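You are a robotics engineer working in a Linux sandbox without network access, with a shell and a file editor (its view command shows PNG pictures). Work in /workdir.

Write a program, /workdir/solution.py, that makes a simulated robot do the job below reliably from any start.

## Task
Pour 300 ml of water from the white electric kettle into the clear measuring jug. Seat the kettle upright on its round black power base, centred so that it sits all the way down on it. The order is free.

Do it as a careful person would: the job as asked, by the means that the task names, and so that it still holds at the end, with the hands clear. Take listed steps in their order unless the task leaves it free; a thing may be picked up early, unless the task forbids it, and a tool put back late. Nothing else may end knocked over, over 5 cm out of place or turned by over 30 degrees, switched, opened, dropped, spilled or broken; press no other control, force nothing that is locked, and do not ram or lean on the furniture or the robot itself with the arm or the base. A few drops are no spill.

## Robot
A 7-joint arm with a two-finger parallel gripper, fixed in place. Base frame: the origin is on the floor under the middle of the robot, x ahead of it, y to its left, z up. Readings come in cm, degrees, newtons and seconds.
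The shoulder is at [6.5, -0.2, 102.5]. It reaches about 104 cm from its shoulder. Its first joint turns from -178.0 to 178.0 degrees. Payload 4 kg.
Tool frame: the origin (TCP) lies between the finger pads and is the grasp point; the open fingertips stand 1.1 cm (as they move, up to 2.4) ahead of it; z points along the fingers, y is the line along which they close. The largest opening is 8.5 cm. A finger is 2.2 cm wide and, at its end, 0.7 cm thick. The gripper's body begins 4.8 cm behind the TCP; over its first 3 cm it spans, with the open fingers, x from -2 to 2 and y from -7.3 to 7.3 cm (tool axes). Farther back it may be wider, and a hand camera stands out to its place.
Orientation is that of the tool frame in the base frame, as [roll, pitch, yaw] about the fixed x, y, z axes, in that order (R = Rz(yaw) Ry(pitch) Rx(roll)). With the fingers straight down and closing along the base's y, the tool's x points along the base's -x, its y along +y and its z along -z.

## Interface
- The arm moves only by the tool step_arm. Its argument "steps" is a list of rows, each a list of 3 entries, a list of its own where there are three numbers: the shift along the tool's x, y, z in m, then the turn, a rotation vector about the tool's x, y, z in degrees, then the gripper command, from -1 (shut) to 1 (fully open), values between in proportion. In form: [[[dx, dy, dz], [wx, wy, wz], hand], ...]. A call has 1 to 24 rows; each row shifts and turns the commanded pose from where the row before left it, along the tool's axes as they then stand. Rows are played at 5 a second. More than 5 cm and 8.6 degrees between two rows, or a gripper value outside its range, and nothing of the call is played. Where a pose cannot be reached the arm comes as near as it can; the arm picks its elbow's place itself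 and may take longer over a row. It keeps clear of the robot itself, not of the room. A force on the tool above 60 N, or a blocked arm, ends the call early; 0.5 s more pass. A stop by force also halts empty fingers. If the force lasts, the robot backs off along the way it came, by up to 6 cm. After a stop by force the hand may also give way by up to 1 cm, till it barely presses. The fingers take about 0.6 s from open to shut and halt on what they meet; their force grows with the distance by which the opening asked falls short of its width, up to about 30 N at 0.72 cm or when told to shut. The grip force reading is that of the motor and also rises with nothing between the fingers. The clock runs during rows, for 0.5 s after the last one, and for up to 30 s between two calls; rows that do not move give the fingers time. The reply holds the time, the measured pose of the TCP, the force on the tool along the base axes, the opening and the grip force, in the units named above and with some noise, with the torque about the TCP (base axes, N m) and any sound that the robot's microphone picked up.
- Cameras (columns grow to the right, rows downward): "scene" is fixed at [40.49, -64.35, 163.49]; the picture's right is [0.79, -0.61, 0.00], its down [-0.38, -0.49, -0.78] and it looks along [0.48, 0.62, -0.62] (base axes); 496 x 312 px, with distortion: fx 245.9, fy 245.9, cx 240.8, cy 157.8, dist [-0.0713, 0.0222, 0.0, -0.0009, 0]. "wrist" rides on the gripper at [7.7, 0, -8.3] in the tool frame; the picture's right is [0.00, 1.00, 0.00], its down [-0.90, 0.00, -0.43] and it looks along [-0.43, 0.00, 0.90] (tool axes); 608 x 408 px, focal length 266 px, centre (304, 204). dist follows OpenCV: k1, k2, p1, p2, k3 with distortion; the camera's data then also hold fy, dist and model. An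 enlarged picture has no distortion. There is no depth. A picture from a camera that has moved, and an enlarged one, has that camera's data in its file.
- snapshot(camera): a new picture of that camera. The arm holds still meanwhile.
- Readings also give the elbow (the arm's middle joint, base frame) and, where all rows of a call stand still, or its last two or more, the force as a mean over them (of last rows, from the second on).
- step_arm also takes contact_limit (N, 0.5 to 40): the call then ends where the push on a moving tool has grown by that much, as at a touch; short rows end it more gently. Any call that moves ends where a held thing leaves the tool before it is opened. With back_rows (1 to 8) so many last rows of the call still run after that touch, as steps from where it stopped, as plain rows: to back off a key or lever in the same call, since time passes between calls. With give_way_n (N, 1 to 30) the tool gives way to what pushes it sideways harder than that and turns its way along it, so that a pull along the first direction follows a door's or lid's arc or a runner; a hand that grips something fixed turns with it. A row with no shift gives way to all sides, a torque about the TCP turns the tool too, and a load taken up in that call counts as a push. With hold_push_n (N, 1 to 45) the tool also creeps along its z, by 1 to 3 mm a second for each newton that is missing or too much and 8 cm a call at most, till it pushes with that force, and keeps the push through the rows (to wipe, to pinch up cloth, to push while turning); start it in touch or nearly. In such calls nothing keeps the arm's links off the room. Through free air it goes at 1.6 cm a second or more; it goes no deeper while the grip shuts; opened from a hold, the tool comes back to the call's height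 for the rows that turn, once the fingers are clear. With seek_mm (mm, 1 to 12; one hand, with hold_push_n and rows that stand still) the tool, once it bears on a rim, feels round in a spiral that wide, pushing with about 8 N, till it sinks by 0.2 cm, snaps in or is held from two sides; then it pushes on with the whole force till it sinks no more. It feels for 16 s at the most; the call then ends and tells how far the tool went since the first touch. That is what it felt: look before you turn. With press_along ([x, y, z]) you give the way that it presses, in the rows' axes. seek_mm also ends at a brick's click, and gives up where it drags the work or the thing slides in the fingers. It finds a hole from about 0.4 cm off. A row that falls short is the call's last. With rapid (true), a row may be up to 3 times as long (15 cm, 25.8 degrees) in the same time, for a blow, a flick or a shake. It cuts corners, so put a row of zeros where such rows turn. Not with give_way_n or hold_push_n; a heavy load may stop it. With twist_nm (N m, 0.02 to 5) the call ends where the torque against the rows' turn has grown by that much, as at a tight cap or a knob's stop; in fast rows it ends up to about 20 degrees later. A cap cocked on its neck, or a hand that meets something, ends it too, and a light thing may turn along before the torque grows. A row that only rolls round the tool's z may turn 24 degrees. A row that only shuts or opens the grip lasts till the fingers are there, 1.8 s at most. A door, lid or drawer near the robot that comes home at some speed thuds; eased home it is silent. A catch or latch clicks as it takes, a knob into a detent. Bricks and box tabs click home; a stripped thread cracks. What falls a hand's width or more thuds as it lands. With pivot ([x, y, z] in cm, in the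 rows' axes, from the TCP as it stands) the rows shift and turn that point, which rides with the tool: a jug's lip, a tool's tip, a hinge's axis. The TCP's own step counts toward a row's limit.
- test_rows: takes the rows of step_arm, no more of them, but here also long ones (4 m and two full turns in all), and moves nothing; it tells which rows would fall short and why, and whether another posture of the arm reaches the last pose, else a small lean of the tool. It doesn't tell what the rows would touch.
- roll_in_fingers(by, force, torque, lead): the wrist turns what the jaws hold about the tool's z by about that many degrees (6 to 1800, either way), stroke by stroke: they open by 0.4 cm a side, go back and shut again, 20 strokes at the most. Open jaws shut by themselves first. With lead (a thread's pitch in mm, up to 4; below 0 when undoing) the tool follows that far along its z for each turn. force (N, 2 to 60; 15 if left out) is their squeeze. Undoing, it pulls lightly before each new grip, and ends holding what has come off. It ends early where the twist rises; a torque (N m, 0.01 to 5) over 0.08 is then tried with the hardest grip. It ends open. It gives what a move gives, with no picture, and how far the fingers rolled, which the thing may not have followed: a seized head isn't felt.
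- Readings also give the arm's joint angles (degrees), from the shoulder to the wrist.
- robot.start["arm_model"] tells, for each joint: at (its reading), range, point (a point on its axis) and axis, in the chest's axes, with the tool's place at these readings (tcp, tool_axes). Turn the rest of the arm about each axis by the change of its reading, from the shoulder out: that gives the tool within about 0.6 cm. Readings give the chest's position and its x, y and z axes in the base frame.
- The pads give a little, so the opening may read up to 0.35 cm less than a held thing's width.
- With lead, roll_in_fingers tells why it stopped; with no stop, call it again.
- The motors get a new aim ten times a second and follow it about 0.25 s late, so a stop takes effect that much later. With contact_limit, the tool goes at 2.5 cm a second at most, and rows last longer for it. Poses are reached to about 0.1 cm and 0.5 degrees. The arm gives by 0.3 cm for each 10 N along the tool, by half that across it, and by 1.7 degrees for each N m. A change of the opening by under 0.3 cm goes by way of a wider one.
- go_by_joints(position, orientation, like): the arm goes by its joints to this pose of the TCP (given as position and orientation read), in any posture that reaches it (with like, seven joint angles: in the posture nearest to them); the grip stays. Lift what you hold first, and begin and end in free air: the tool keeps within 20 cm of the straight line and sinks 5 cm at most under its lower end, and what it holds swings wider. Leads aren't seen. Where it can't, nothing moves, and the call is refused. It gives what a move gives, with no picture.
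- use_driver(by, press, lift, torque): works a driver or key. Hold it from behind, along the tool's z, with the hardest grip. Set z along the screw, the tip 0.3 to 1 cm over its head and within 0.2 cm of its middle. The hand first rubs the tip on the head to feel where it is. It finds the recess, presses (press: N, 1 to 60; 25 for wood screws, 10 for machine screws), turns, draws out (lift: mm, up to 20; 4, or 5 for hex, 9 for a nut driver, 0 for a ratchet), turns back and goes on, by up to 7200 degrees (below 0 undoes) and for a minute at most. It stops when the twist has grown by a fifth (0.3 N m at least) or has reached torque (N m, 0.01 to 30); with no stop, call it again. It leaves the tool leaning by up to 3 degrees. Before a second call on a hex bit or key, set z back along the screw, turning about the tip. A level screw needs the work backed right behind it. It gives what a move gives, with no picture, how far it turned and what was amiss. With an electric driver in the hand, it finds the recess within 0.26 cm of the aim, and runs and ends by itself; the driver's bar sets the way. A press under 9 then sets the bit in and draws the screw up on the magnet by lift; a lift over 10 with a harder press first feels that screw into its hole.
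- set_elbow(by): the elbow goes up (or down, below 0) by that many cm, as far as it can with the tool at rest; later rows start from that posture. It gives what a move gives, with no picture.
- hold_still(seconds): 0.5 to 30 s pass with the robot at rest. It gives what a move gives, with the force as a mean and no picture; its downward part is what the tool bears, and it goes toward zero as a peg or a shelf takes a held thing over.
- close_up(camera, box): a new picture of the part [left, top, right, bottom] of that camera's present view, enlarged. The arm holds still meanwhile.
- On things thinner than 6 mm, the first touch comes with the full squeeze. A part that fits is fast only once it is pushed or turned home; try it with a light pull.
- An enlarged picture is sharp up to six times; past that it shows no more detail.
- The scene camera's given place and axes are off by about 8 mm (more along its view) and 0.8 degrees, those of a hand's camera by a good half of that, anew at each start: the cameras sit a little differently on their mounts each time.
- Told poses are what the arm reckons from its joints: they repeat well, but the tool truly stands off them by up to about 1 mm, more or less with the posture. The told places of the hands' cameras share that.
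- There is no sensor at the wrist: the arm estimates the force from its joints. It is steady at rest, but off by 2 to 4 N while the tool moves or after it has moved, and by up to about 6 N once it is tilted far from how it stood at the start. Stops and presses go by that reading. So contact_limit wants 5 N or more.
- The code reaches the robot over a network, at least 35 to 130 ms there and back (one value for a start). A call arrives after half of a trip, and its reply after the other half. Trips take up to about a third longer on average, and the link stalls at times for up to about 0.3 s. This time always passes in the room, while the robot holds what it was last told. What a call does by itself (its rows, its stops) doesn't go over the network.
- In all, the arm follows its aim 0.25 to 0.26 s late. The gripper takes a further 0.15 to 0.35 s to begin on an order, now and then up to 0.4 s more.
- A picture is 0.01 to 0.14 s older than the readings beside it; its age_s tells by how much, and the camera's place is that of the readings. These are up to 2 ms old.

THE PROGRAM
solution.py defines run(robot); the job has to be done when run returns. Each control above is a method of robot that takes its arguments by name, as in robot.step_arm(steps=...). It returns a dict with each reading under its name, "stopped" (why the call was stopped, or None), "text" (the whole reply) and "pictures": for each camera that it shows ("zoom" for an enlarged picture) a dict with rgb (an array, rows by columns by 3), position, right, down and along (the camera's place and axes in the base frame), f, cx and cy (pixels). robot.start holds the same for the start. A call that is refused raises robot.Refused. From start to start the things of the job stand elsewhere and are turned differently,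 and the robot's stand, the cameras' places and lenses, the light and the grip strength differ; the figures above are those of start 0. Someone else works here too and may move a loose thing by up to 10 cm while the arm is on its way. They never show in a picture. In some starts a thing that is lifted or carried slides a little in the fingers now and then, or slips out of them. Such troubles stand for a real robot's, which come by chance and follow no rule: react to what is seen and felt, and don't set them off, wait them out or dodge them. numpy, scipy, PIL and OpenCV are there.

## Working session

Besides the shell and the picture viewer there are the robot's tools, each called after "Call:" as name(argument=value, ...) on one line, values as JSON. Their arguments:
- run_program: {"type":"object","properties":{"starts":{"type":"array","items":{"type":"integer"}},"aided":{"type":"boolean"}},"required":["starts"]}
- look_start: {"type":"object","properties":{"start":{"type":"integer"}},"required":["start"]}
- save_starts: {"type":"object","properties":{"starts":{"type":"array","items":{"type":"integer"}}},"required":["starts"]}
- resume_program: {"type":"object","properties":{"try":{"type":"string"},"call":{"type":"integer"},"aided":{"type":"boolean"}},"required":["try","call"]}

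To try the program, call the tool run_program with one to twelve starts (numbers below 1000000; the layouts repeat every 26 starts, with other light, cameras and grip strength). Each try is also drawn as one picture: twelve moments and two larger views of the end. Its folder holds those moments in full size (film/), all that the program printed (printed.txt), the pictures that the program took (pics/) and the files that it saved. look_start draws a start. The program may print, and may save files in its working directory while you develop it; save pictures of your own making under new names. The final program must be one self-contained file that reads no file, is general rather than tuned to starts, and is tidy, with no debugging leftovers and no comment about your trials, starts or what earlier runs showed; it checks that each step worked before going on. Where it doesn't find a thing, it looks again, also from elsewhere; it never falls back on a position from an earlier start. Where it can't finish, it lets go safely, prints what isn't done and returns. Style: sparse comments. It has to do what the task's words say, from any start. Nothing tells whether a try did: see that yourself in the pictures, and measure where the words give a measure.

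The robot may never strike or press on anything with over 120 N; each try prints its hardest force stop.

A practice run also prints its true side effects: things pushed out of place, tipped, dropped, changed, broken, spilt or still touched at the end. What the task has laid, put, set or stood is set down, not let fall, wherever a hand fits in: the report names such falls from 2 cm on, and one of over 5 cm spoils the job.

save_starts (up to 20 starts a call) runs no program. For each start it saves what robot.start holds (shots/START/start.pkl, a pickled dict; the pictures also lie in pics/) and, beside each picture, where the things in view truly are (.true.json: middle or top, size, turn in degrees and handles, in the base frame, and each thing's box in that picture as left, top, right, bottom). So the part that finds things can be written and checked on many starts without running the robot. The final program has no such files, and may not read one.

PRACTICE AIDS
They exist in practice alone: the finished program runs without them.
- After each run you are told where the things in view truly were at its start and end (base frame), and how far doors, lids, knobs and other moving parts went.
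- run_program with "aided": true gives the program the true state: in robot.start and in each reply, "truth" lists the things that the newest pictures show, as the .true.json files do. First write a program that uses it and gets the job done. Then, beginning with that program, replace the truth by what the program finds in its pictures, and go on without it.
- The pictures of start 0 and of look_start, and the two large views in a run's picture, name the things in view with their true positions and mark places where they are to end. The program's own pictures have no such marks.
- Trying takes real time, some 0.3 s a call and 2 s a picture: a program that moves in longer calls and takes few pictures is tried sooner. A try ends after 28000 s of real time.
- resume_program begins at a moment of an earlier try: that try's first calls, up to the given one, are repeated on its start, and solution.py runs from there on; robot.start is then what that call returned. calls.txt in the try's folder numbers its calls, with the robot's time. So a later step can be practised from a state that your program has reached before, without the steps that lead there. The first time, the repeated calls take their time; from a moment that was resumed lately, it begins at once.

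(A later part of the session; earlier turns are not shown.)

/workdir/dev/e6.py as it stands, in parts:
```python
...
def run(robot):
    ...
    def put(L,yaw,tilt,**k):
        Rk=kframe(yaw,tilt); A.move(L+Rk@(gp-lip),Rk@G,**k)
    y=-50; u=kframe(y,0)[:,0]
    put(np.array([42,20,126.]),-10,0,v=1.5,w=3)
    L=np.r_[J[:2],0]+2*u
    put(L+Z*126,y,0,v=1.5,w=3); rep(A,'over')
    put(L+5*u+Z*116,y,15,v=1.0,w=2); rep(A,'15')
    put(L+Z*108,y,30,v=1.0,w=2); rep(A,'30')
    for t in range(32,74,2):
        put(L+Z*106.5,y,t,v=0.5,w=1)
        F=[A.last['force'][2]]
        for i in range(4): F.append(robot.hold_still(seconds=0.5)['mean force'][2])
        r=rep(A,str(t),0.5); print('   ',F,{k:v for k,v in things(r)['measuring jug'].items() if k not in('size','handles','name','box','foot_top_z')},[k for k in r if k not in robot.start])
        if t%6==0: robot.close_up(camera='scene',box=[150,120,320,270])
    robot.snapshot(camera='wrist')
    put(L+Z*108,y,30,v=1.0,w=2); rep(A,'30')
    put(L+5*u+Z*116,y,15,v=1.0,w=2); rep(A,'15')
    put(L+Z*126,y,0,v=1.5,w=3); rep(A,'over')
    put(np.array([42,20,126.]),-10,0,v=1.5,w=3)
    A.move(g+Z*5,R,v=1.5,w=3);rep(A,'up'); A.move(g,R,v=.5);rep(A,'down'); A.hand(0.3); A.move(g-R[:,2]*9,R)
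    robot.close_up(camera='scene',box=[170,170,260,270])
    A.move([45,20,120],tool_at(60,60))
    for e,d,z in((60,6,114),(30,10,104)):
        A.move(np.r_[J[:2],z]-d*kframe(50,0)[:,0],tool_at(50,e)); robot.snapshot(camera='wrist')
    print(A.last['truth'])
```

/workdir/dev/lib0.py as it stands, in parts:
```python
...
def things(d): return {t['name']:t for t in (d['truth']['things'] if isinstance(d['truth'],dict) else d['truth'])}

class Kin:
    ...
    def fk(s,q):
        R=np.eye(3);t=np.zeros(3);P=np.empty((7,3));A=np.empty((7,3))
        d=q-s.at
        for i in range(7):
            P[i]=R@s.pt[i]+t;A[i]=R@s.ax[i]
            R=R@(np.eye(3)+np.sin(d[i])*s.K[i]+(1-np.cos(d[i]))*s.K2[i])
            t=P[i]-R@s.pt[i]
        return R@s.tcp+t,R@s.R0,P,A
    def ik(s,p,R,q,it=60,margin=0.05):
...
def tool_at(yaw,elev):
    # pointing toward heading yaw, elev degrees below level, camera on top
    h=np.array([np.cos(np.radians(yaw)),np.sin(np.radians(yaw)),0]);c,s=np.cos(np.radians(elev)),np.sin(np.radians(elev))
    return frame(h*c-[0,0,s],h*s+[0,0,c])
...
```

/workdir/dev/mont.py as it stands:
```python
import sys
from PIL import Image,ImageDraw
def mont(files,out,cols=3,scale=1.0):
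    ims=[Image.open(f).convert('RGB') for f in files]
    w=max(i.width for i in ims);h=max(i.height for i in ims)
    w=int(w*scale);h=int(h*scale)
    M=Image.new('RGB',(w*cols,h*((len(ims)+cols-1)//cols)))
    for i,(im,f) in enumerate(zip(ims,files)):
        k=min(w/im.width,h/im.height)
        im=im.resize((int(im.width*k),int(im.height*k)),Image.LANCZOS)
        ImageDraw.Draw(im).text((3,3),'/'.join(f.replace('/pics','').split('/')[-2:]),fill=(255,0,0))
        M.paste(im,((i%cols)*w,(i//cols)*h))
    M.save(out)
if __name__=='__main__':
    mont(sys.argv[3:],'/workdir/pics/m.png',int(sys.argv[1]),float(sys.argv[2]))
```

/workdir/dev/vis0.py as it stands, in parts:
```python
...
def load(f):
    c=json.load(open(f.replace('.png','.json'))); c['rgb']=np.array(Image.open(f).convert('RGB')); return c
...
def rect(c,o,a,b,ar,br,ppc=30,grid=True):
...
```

View /workdir/pics/m.png

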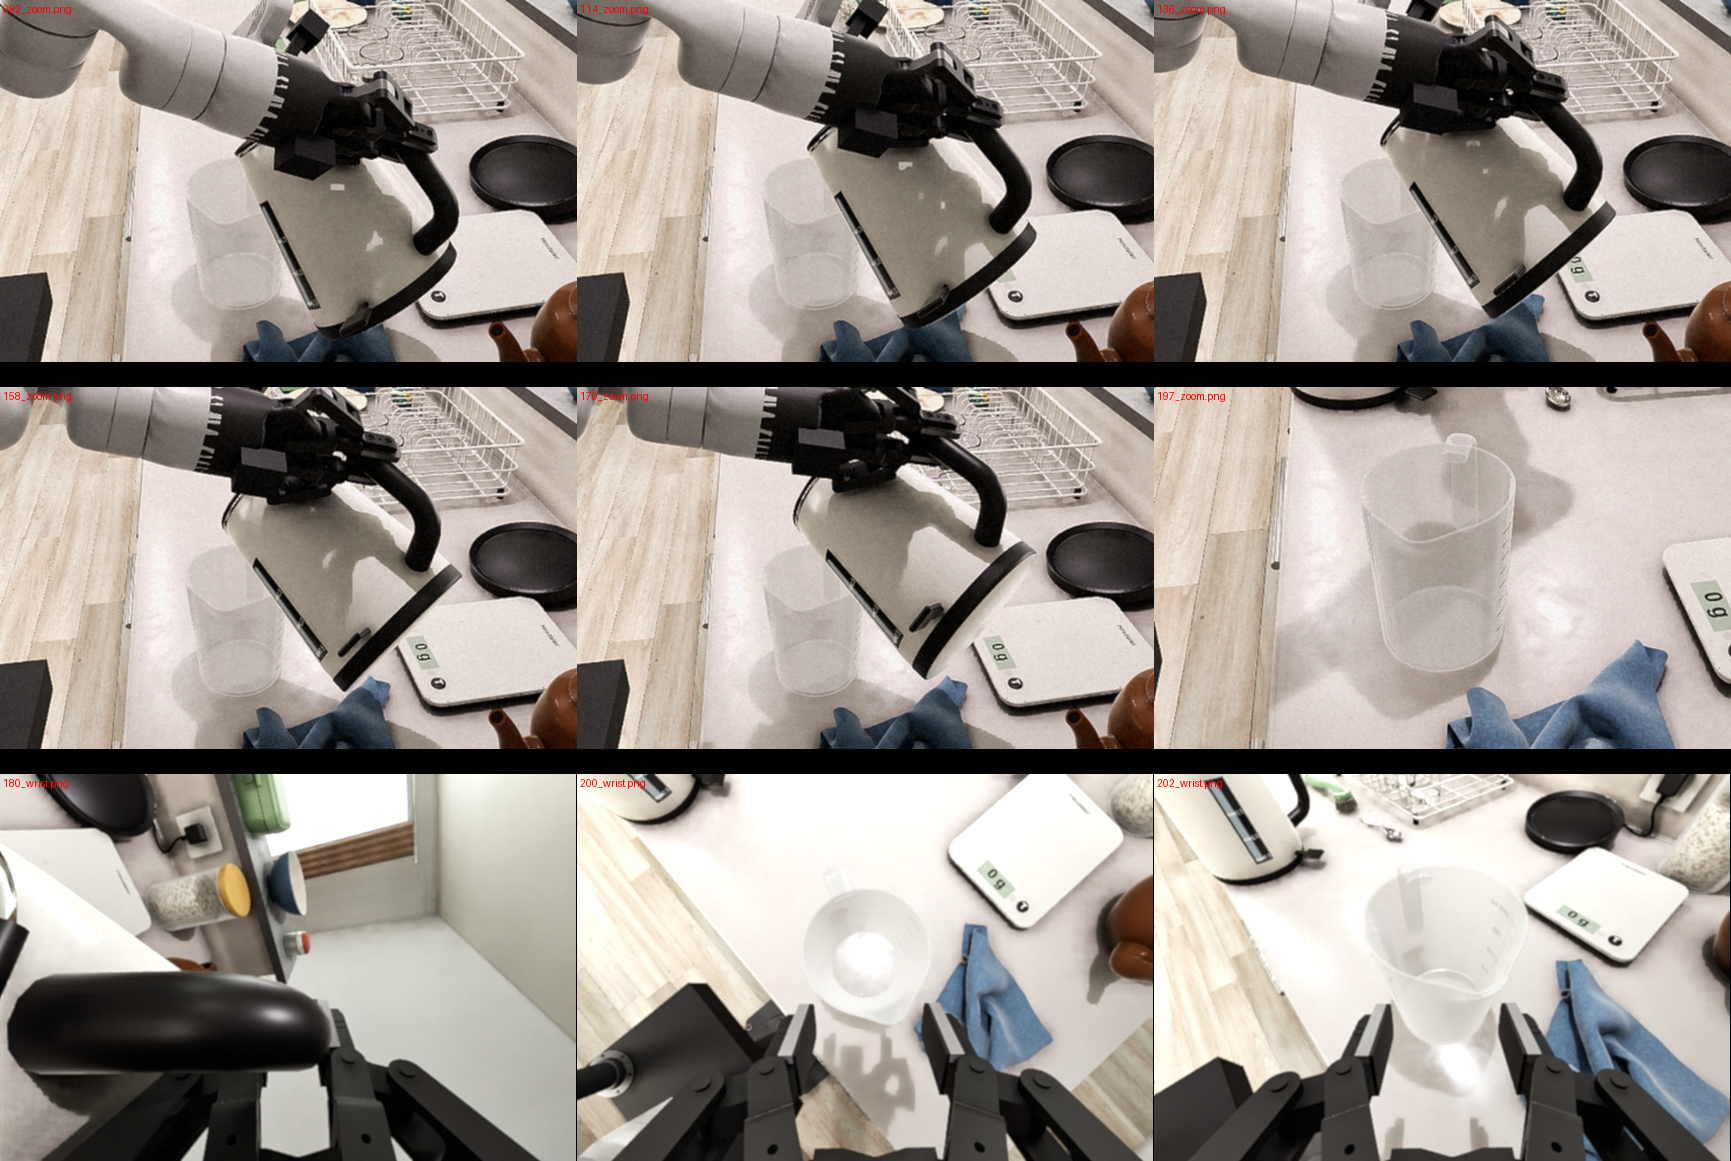

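```bash
cd /workdir/dev; python3 - <<'E'
s=open('e6.py').read()
s=s.replace("for t in range(32,74,2):","put(L+Z*106.5,y,70,v=1,w=2)\n    for t in range(72,92,2):")
s=s.replace("for i in range(4):","for i in range(8):").replace("if t%6==0: robot.close_up(camera='scene',box=[150,120,320,270])","if t%4==0: robot.close_up(camera='scene',box=[170,160,290,260])")
s=s.replace("print('   ',F,{k:v for k,v in things(r)['measuring jug'].items() if k not in('size','handles','name','box','foot_top_z')},","print('   ',F,{k:v for k,v in things(r)['measuring jug'].items() if k not in('size','handles','name','box','foot_top_z','centre','yaw','tilt')},")
s=s.replace("    print(A.last['truth'])\n","").replace("tool_at(50,e)); robot.snapshot(camera='wrist')","tool_at(50,e)); robot.close_up(camera='wrist',box=[190,70,420,300])")
open('e6.py','w').write(s)
E
cat lib0.py e6.py > ../solution.py
```

```text
(no output)
```

Call:
run_program(starts=[12], aided=true)

```text
start 12: the program ran to its end; ended at 213 s after 144 calls; force stops 0; side effects: none; picture: runs/012_start12/film.png
truly, at the start (base frame, cm): electric kettle middle [41.2, 44.7, 97.8], turned 12.0 degrees; measuring jug middle [45.4, 1.5, 95.2], turned 72.0 degrees; kettle base top [90.2, 13.2, 91.0], turned -83.0 degrees; kettle lid middle [38.4, 44.1, 107.9], turned to -0.0 degrees (shut 0.0, open 82.0); kettle switch middle [45.6, 35.8, 90.2], turned to -0.0 degrees (shut 0.0, open 14.0)
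truly, at the end (base frame, cm): electric kettle middle [41.1, 45.2, 97.8], turned 11.0 degrees; measuring jug middle [44.5, 2.4, 95.2], turned 69.0 degrees; kettle base top [90.2, 13.2, 91.0], turned -83.0 degrees; dish cloth middle [50.8, -16.3, 89.2], its own corners [[48.6, -12.5, 88.1], [45.0, -18.3, 88.1], [58.1, -23.5, 88.1], [60.6, -4.9, 88.1]], 30% lying open; kitchen scale tare button middle [67.6, -8.4, 89.9], slid to -0.0 (shut 0.0, open 0.2); kitchen scale middle [76.1, -2.7, 88.9], turned -89.0 degrees; teapot middle [79.0, -22.5, 93.9], turned 0.0 degrees; teapot lid middle [79.4, -22.5, 100.9], turned 0.0 degrees
truly, parts that move: kettle lid turns from 0 (shut) to 82 (open) degrees: -0 at the start, -0 to -0 on the way, -0 at the end; kettle switch turns from 0 (shut) to 14 (open) degrees: -0 at the start, -0 to -0 on the way, 0 at the end; top drawer slides from 0 (shut) to 475 (open) mm: 0 at the start, 0 to 0 on the way, 0 at the end; second drawer slides from 0 (shut) to 475 (open) mm: 0 at the start, 0 to 0 on the way, 0 at the end; kitchen scale tare button slides from 0 (shut) to 2 (open) mm: -0 at the start, -0 to -0 on the way, -0 at the end; dial turns from 0 (shut) to 355 (open) degrees: 0 at the start, 0 to 0 on the way, 0 at the end
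.32, -14.29, -14.21, -14.15, -14.08] {} ['mean force']
78 t 98.5 p [53.37, -10.11, 125.08] [98.3, -8.9, 87.4] F [-4.62, -0.48, -13.48] T [0.27, 0.0, -0.04] w 2.29 40.6 K [53.7, -10.3, 115.5] -51.0 74 {} 
    [-14.6, -14.18, -13.94, -13.84, -13.64, -13.7, -13.73, -13.46, -13.39] {} ['mean force']
80 t 109.8 p [53.01, -9.62, 125.42] [97.0, -7.4, 87.5] F [-3.76, -0.83, -14.23] T [0.43, -0.05, 0.18] w 2.29 40.9 K [53.5, -10.0, 115.9] -51.0 76 {} 
    [-14.7, -14.4, -14.5, -14.36, -14.25, -14.23, -14.32, -14.25, -14.2] {} ['mean force']
82 t 121.2 p [52.55, -9.1, 125.81] [95.4, -6.0, 88.1] F [-3.6, 0.43, -12.1] T [0.3, 0.23, -0.16] w 2.29 41.0 K [53.3, -9.8, 116.3] -52.0 78 {} 
    [-13.1, -12.69, -12.38, -12.29, -12.16, -12.1, -12.12, -12.11, -12.09] {} ['mean force']
84 t 132.6 p [52.2, -8.63, 126.22] [94.1, -4.3, 88.2] F [-4.32, 0.8, -12.19] T [0.34, 0.22, -0.04] w 2.29 40.2 K [53.2, -9.6, 116.7] -52.0 80 {} 
    [-12.8, -12.46, -12.51, -12.47, -12.46, -12.28, -12.19, -11.92, -11.96] {} ['mean force']
86 t 144.2 p [51.67, -8.08, 126.53] [92.8, -3.0, 88.1] F [-4.38, 0.0, -11.76] T [0.44, 0.39, -0.02] w 2.29 40.8 K [52.9, -9.2, 117.1] -53.0 82 {} 
    [-12.1, -11.27, -11.04, -11.3, -11.58, -11.88, -11.87, -11.79, -11.82] {} ['mean force']
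88 t 155.4 p [51.22, -7.56, 126.77] [91.4, -1.6, 88.1] F [-3.83, 0.06, -10.85] T [0.45, 0.62, 0.05] w 2.29 40.7 K [52.6, -9.0, 117.4] -55.0 84 {} 
    [-11.2, -10.83, -10.66, -10.71, -10.83, -10.99, -10.9, -10.81, -10.76] {} ['mean force']
90 t 166.6 p [50.79, -6.97, 127.0] [90.0, -0.1, 88.0] F [-3.87, 1.16, -10.88] T [0.36, 0.31, -0.07] w 2.29 40.6 K [52.4, -8.6, 117.7] -58.0 86 {} 
    [-11.9, -11.05, -10.85, -10.89, -10.71, -10.67, -10.67, -10.76, -10.86] {} ['mean force']
30 t 176.5 p [59.98, -17.77, 112.15] [139.3, -40.0, 69.1] F [-2.66, -0.17, -11.11] T [-0.53, -0.72, -0.12] w 2.29 41.2 K [55.7, -12.5, 105.4] -50.0 27 {} 
15 t 181.3 p [63.34, -21.89, 114.44] [157.9, -45.8, 56.2] F [-2.97, 0.78, -10.34] T [-0.88, -0.72, -0.23] w 2.29 40.9 K [58.2, -15.4, 109.6] -51.0 12 {} 
over t 184.9 p [59.4, -17.23, 118.85] [179.6, -47.9, 40.5] F [-3.4, 0.67, -10.21] T [-0.95, -0.95, -0.47] w 2.29 40.8 K [53.6, -10.1, 116.3] -50.0 3 {} 
up t 197.3 p [50.32, 46.79, 105.45] [-179.7, -48.1, 101.6] F [-1.45, 1.32, -10.42] T [0.08, -1.12, -0.22] w 2.29 40.3 K [41.2, 45.1, 103.0] 11.0 3 {} 
down t 201.6 p [50.32, 46.73, 100.49] [-179.6, -48.1, 101.5] F [-1.74, 0.82, -9.27] T [-0.1, -1.27, -0.26] w 2.29 40.3 K [41.2, 45.0, 98.0] 11.0 3 {}
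```

```bash
cd /workdir/runs/012_start12; sed 's/p \[[^]]*\] \[[^]]*\]//' printed.txt | cut -c1-200; cd pics; python3 /workdir/dev/mont.py 3 0.95 $(ls *zoom.png | tail -9)
```

```text
open t 12.6  F [-1.44, 0.12, -0.23] T [0.07, 0.11, -0.21] w 5.51 0.1 K [41.2, 44.7, 97.8] 12.0 0 {} 
shut t 16.5  F [-0.97, 1.45, -2.21] T [0.18, -0.92, -0.33] w 2.37 40.9 K [41.5, 44.7, 97.8] 13.0 1 {} 
up t 22.6  F [-0.12, 1.45, -15.68] T [0.41, -1.43, -0.07] w 2.39 40.7 K [41.5, 44.7, 104.7] 13.0 1 {} 
over t 35.4  F [-2.22, 0.83, -14.1] T [-1.0, -1.13, -0.29] w 2.55 40.6 K [53.2, -10.6, 115.8] -48.0 2 {} 
15 t 40.0  F [-2.89, 0.74, -14.05] T [-0.94, -1.07, -0.28] w 2.52 41.1 K [58.0, -15.9, 109.2] -48.0 16 {} 
30 t 44.1  F [-2.11, 1.13, -13.87] T [-0.76, -0.77, -0.13] w 2.31 41.0 K [55.5, -12.6, 105.3] -50.0 27 {} 
72 t 64.5  F [-4.76, 0.67, -14.96] T [0.12, -0.08, -0.08] w 2.29 41.6 K [54.3, -11.0, 114.2] -50.0 68 {} 
    [-15.1, -14.59, -14.7, -14.73, -14.82, -14.96, -14.92, -15.04, -15.11] {} ['mean force']
74 t 75.8  F [-4.05, 0.98, -16.06] T [0.24, -0.24, -0.22] w 2.29 41.1 K [54.1, -10.7, 114.7] -50.0 70 {} 
    [-15.0, -15.49, -15.6, -15.65, -15.56, -15.67, -15.61, -15.81, -15.94] {} ['mean force']
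76 t 87.3  F [-3.79, 0.53, -13.86] T [0.24, 0.17, -0.05] w 2.29 40.9 K [53.9, -10.6, 115.1] -51.0 72 {} 
    [-14.7, -14.67, -14.57, -14.31, -14.32, -14.29, -14.21, -14.15, -14.08] {} ['mean force']
78 t 98.5  F [-4.62, -0.48, -13.48] T [0.27, 0.0, -0.04] w 2.29 40.6 K [53.7, -10.3, 115.5] -51.0 74 {} 
    [-14.6, -14.18, -13.94, -13.84, -13.64, -13.7, -13.73, -13.46, -13.39] {} ['mean force']
80 t 109.8  F [-3.76, -0.83, -14.23] T [0.43, -0.05, 0.18] w 2.29 40.9 K [53.5, -10.0, 115.9] -51.0 76 {} 
    [-14.7, -14.4, -14.5, -14.36, -14.25, -14.23, -14.32, -14.25, -14.2] {} ['mean force']
82 t 121.2  F [-3.6, 0.43, -12.1] T [0.3, 0.23, -0.16] w 2.29 41.0 K [53.3, -9.8, 116.3] -52.0 78 {} 
    [-13.1, -12.69, -12.38, -12.29, -12.16, -12.1, -12.12, -12.11, -12.09] {} ['mean force']
84 t 132.6  F [-4.32, 0.8, -12.19] T [0.34, 0.22, -0.04] w 2.29 40.2 K [53.2, -9.6, 116.7] -52.0 80 {} 
    [-12.8, -12.46, -12.51, -12.47, -12.46, -12.28, -12.19, -11.92, -11.96] {} ['mean force']
86 t 144.2  F [-4.38, 0.0, -11.76] T [0.44, 0.39, -0.02] w 2.29 40.8 K [52.9, -9.2, 117.1] -53.0 82 {} 
    [-12.1, -11.27, -11.04, -11.3, -11.58, -11.88, -11.87, -11.79, -11.82] {} ['mean force']
88 t 155.4  F [-3.83, 0.06, -10.85] T [0.45, 0.62, 0.05] w 2.29 40.7 K [52.6, -9.0, 117.4] -55.0 84 {} 
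    [-11.2, -10.83, -10.66, -10.71, -10.83, -10.99, -10.9, -10.81, -10.76] {} ['mean force']
90 t 166.6  F [-3.87, 1.16, -10.88] T [0.36, 0.31, -0.07] w 2.29 40.6 K [52.4, -8.6, 117.7] -58.0 86 {} 
    [-11.9, -11.05, -10.85, -10.89, -10.71, -10.67, -10.67, -10.76, -10.86] {} ['mean force']
30 t 176.5  F [-2.66, -0.17, -11.11] T [-0.53, -0.72, -0.12] w 2.29 41.2 K [55.7, -12.5, 105.4] -50.0 27 {} 
15 t 181.3  F [-2.97, 0.78, -10.34] T [-0.88, -0.72, -0.23] w 2.29 40.9 K [58.2, -15.4, 109.6] -51.0 12 {} 
over t 184.9  F [-3.4, 0.67, -10.21] T [-0.95, -0.95, -0.47] w 2.29 40.8 K [53.6, -10.1, 116.3] -50.0 3 {} 
up t 197.3  F [-1.45, 1.32, -10.42] T [0.08, -1.12, -0.22] w 2.29 40.3 K [41.2, 45.1, 103.0] 11.0 3 {} 
down t 201.6  F [-1.74, 0.82, -9.27] T [-0.1, -1.27, -0.26] w 2.29 40.3 K [41.2, 45.0, 98.0] 11.0 3 {} 
```

View /workdir/pics/m.png

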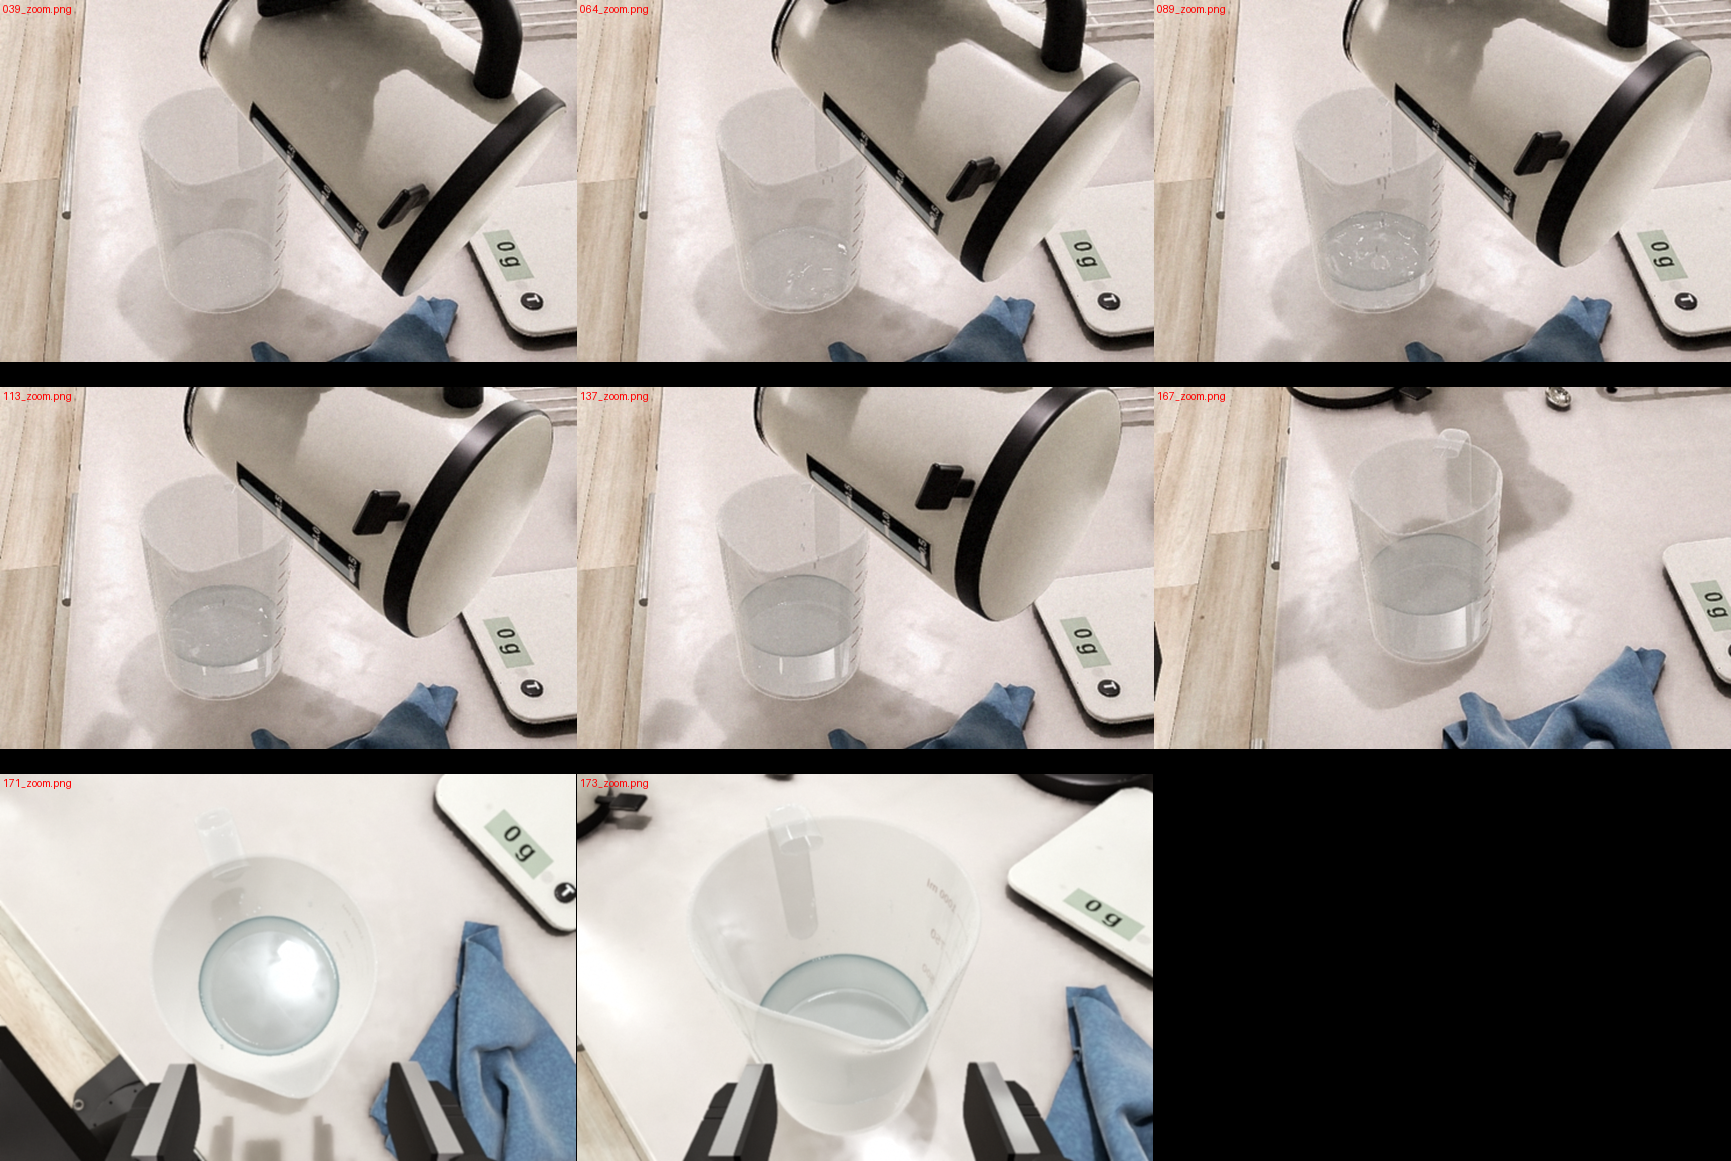

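```bash
cd /workdir/runs; for d in *; do echo $d $(stat -c %y $d/solution.py | cut -c12-19) $(stat -c %y $d/printed.txt | cut -c12-19) $(stat -c %y $d/film.png | cut -c12-19) $(stat -c %y $d | cut -c12-19) $(tail -1 $d/calls.txt); done; ls -l --time-style=full-iso 012_start12/pics/*.png | cut -c30-; stat -c '%n %y' ../dev/*.py
```

```text
003_start0 14:02:33 14:02:50 00:00:00 14:02:59 10 8.9 s test_rows
004_start22 14:04:50 14:04:53 00:00:00 14:05:02 1 0.1 s close_up
005_start5 14:21:55 14:21:59 00:00:00 14:22:08 1 0.1 s close_up
006_start18 14:22:56 14:23:30 00:00:00 14:23:57 12 20.6 s snapshot
007_start3 14:25:31 14:29:43 00:00:00 14:30:03 107 188.9 s hold_still
008_start3 14:56:53 14:59:27 00:00:00 14:59:40 57 112.0 s step_arm
009_start23 15:00:50 15:01:02 00:00:00 15:01:13 3 9.2 s step_arm
010_start12 15:02:07 15:06:09 00:00:00 15:06:36 81 164.5 s step_arm
011_start12 15:08:14 15:17:19 00:00:00 15:17:41 170 238.0 s snapshot
012_start12 15:19:34 15:45:23 00:00:00 15:46:31 144 212.9 s close_up
09 1970-01-01 00:00:00.000000000 +0000 012_start12/pics/000_scene.png
39 1970-01-01 00:00:00.000000000 +0000 012_start12/pics/000_wrist.png
98 1970-01-01 00:00:00.000000000 +0000 012_start12/pics/039_zoom.png
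55 1970-01-01 00:00:00.000000000 +0000 012_start12/pics/064_zoom.png
20 1970-01-01 00:00:00.000000000 +0000 012_start12/pics/089_zoom.png
03 1970-01-01 00:00:00.000000000 +0000 012_start12/pics/113_zoom.png
27 1970-01-01 00:00:00.000000000 +0000 012_start12/pics/137_zoom.png
37 1970-01-01 00:00:00.000000000 +0000 012_start12/pics/149_wrist.png
78 1970-01-01 00:00:00.000000000 +0000 012_start12/pics/167_zoom.png
29 1970-01-01 00:00:00.000000000 +0000 012_start12/pics/171_zoom.png
11 1970-01-01 00:00:00.000000000 +0000 012_start12/pics/173_zoom.png
../dev/e1.py 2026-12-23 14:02:03.335672211 +0000
../dev/e2.py 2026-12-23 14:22:21.588981194 +0000
../dev/e3.py 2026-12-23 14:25:07.195356813 +0000
../dev/e4.py 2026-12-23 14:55:58.743790463 +0000
../dev/e5.py 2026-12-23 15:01:31.689132377 +0000
../dev/e6.py 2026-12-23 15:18:43.344408955 +0000
../dev/lib0.py 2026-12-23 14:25:07.176833984 +0000
../dev/mont.py 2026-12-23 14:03:23.383675137 +0000
../dev/vis0.py 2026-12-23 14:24:35.308315934 +0000
```

```bash
cd /workdir/dev; cat > t1.py <<'E'
exec(open('lib0.py').read())
st=pickle.load(open('../shots/18/start.pkl','rb')); K=Kin(st)
def E(o): return Rot.from_euler('xyz',o,degrees=True).as_matrix()
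seq=[([30.0, 24.99, 125.0],[179.4, -59.9, 0.7],[96.8, -8.4, 0.6, 104.9, 59.5, 92.0, -98.4]),([30.05, 25.03, 106.04],[-178.5, -80.3, -1.5],[90.1, 24.4, -18.0, 139.1, 73.6, 92.4, -165.5])]
def follow(a,b):
    q=np.radians(a[2]);p0,R0=K.fk(q)[:2];print('fk err',(p0-a[0]).round(2),np.degrees(Rot.from_matrix(R0@E(a[1]).T).magnitude()).round(2))
    rv=Rot.from_matrix(R0.T@E(b[1])).as_rotvec()
    for t in np.linspace(0,1,20): q=K.ik(p0+(np.array(b[0])-p0)*t,R0@Rot.from_rotvec(rv*t).as_matrix(),q)
    print(np.degrees(q).round(1),b[2])
follow(*seq)
st=pickle.load(open('../shots/0/start.pkl','rb')); K=Kin(st)
follow((st['position'],st['orientation'],st['joint angles']),([25.69, 27.91, 127.0],[179.9, 0.0, -180.0],[53.8, 8.6, -1.0, 53.8, 0.1, 117.6, 125.3]))
follow(([25.69, 27.91, 127.74],[179.9, 0.0, -180.0],[53.8, 8.6, -1.0, 53.8, 0.1, 117.6, 125.3]),([65.77, 12.98, 107.84],[180.0, 26.7, -179.8],[23.9, 23.4, 12.9, 77.2, 0.9, 53.8, 166.6]))
p,R,P,A=K.fk(np.zeros(7)); print(p,R.round(3),P.round(2),A.round(3),sep='\n')
from vis0 import *
c=load('../runs/003_start0/pics/009_zoom.png')
ims=[rect(c,[84.4,7.7,z],[0,-1,0],[1,0,0],(-11,11),(-11,11),ppc=36) for z in (90.3,89.7)]
Image.fromarray((255*(np.hstack(ims)/255.)**.7).astype(np.uint8)).save('../pics/m.png')
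E
python3 t1.py
```

```text
fk err [ 0.03 -0.01 -0.  ] 0.07
[ 101.6   23.    -3.3  139.4   73.6   86.3 -163.5] [90.1, 24.4, -18.0, 139.1, 73.6, 92.4, -165.5]
fk err [-0.04  0.02  0.01] 0.12
numpy/linalg/_linalg.py:2431: RuntimeWarning: invalid value encountered in det
  r = _umath_linalg.det(a, signature=signature)
Traceback (most recent call last):
  File "/workdir/dev/t1.py", line 12, in <module>
    follow((st['position'],st['orientation'],st['joint angles']),([25.69, 27.91, 127.0],[179.9, 0.0, -180.0],[53.8, 8.6, -1.0, 53.8, 0.1, 117.6, 125.3]))
    ~~~~~~^^^^^^^^^^^^^^^^^^^^^^^^^^^^^^^^^^^^^^^^^^^^^^^^^^^^^^^^^^^^^^^^^^^^^^^^^^^^^^^^^^^^^^^^^^^^^^^^^^^^^^^^^^^^^^^^^^^^^^^^^^^^^^^^^^^^^^^^^^^^^^^
  File "/workdir/dev/t1.py", line 8, in follow
    for t in np.linspace(0,1,20): q=K.ik(p0+(np.array(b[0])-p0)*t,R0@Rot.from_rotvec(rv*t).as_matrix(),q)
                                    ~~~~^^^^^^^^^^^^^^^^^^^^^^^^^^^^^^^^^^^^^^^^^^^^^^^^^^^^^^^^^^^^^^^^^
  File "<string>", line 63, in ik
  File "scipy/spatial/transform/_rotation.pyx", line 1159, in scipy.spatial.transform._rotation.Rotation.from_matrix
numpy.linalg.LinAlgError: SVD did not converge
```

View /workdir/pics/m.png

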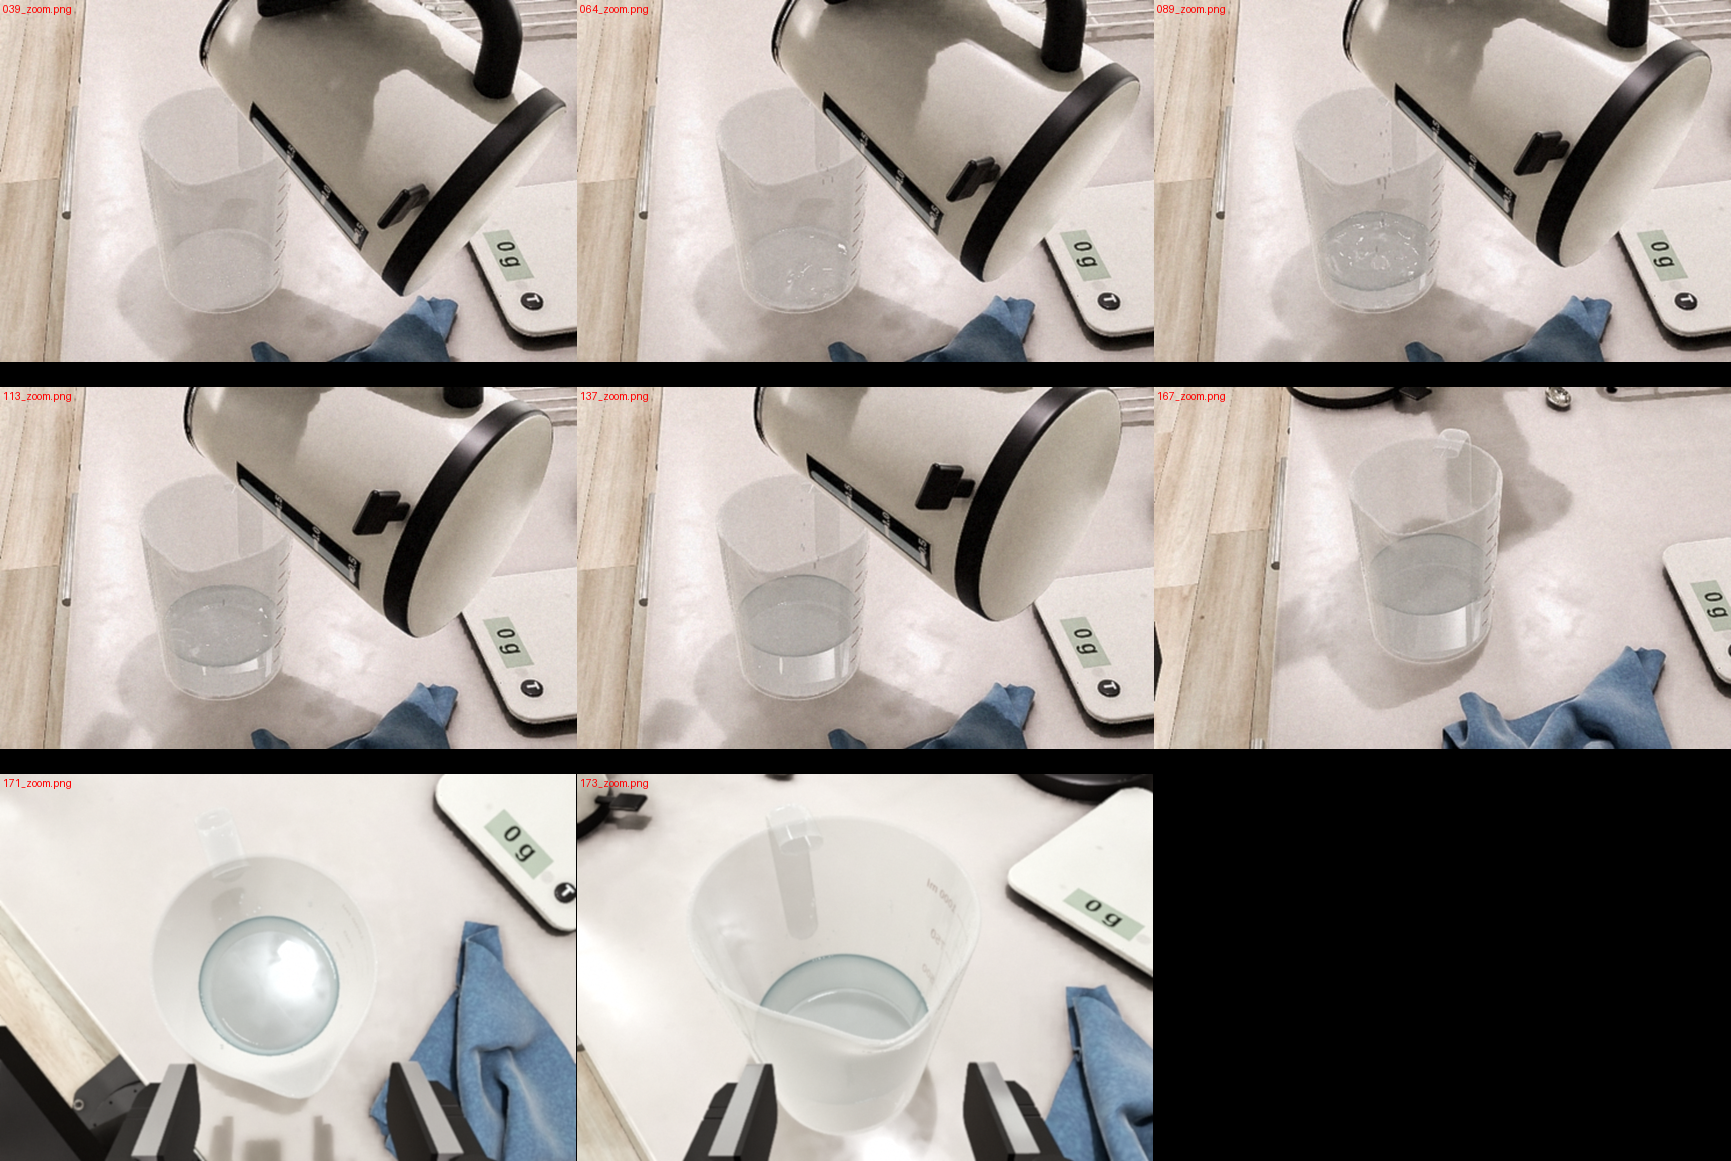

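```bash
cd /workdir/dev; sed -i 's/.as_matrix(),q)$/.as_matrix(),q,margin=-0.05)/' t1.py; sed -i 's/ppc=36/ppc=28/' t1.py; python3 t1.py
```

```text
fk err [ 0.03 -0.01 -0.  ] 0.07
[ 101.6   23.    -3.3  139.4   73.6   86.3 -163.5] [90.1, 24.4, -18.0, 139.1, 73.6, 92.4, -165.5]
fk err [-0.04  0.02  0.01] 0.12
[ 61.6   7.8   9.2  56.2  -1.5 116.  126.9] [53.8, 8.6, -1.0, 53.8, 0.1, 117.6, 125.3]
fk err [-0.03 -0.02 -0.05] 0.09
[ 23.2  23.4  11.8  77.1   1.5  53.9 166.2] [23.9, 23.4, 12.9, 77.2, 0.9, 53.8, 166.6]
[6.00484295e+00 1.27619767e-01 2.06938523e+02]
[[-1. -0. -0.]
 [ 0. -1. -0.]
 [-0. -0.  1.]]
[[ 6.0000e+00 -1.0000e-02  8.9630e+01]
 [ 6.0000e+00 -5.5000e-01  1.0247e+02]
 [ 6.0000e+00 -1.1900e+00  1.2351e+02]
 [ 6.0000e+00 -5.5000e-01  1.4455e+02]
 [ 6.0000e+00  9.0000e-02  1.6539e+02]
 [ 6.0000e+00  1.1000e-01  1.7599e+02]
 [ 6.0100e+00  1.3000e-01  1.9273e+02]]
[[ 0.  0.  1.]
 [ 0.  1.  0.]
 [-0.  0. -1.]
 [ 0.  1.  0.]
 [ 0.  0. -1.]
 [ 0.  1. -0.]
 [ 0.  0. -1.]]
```

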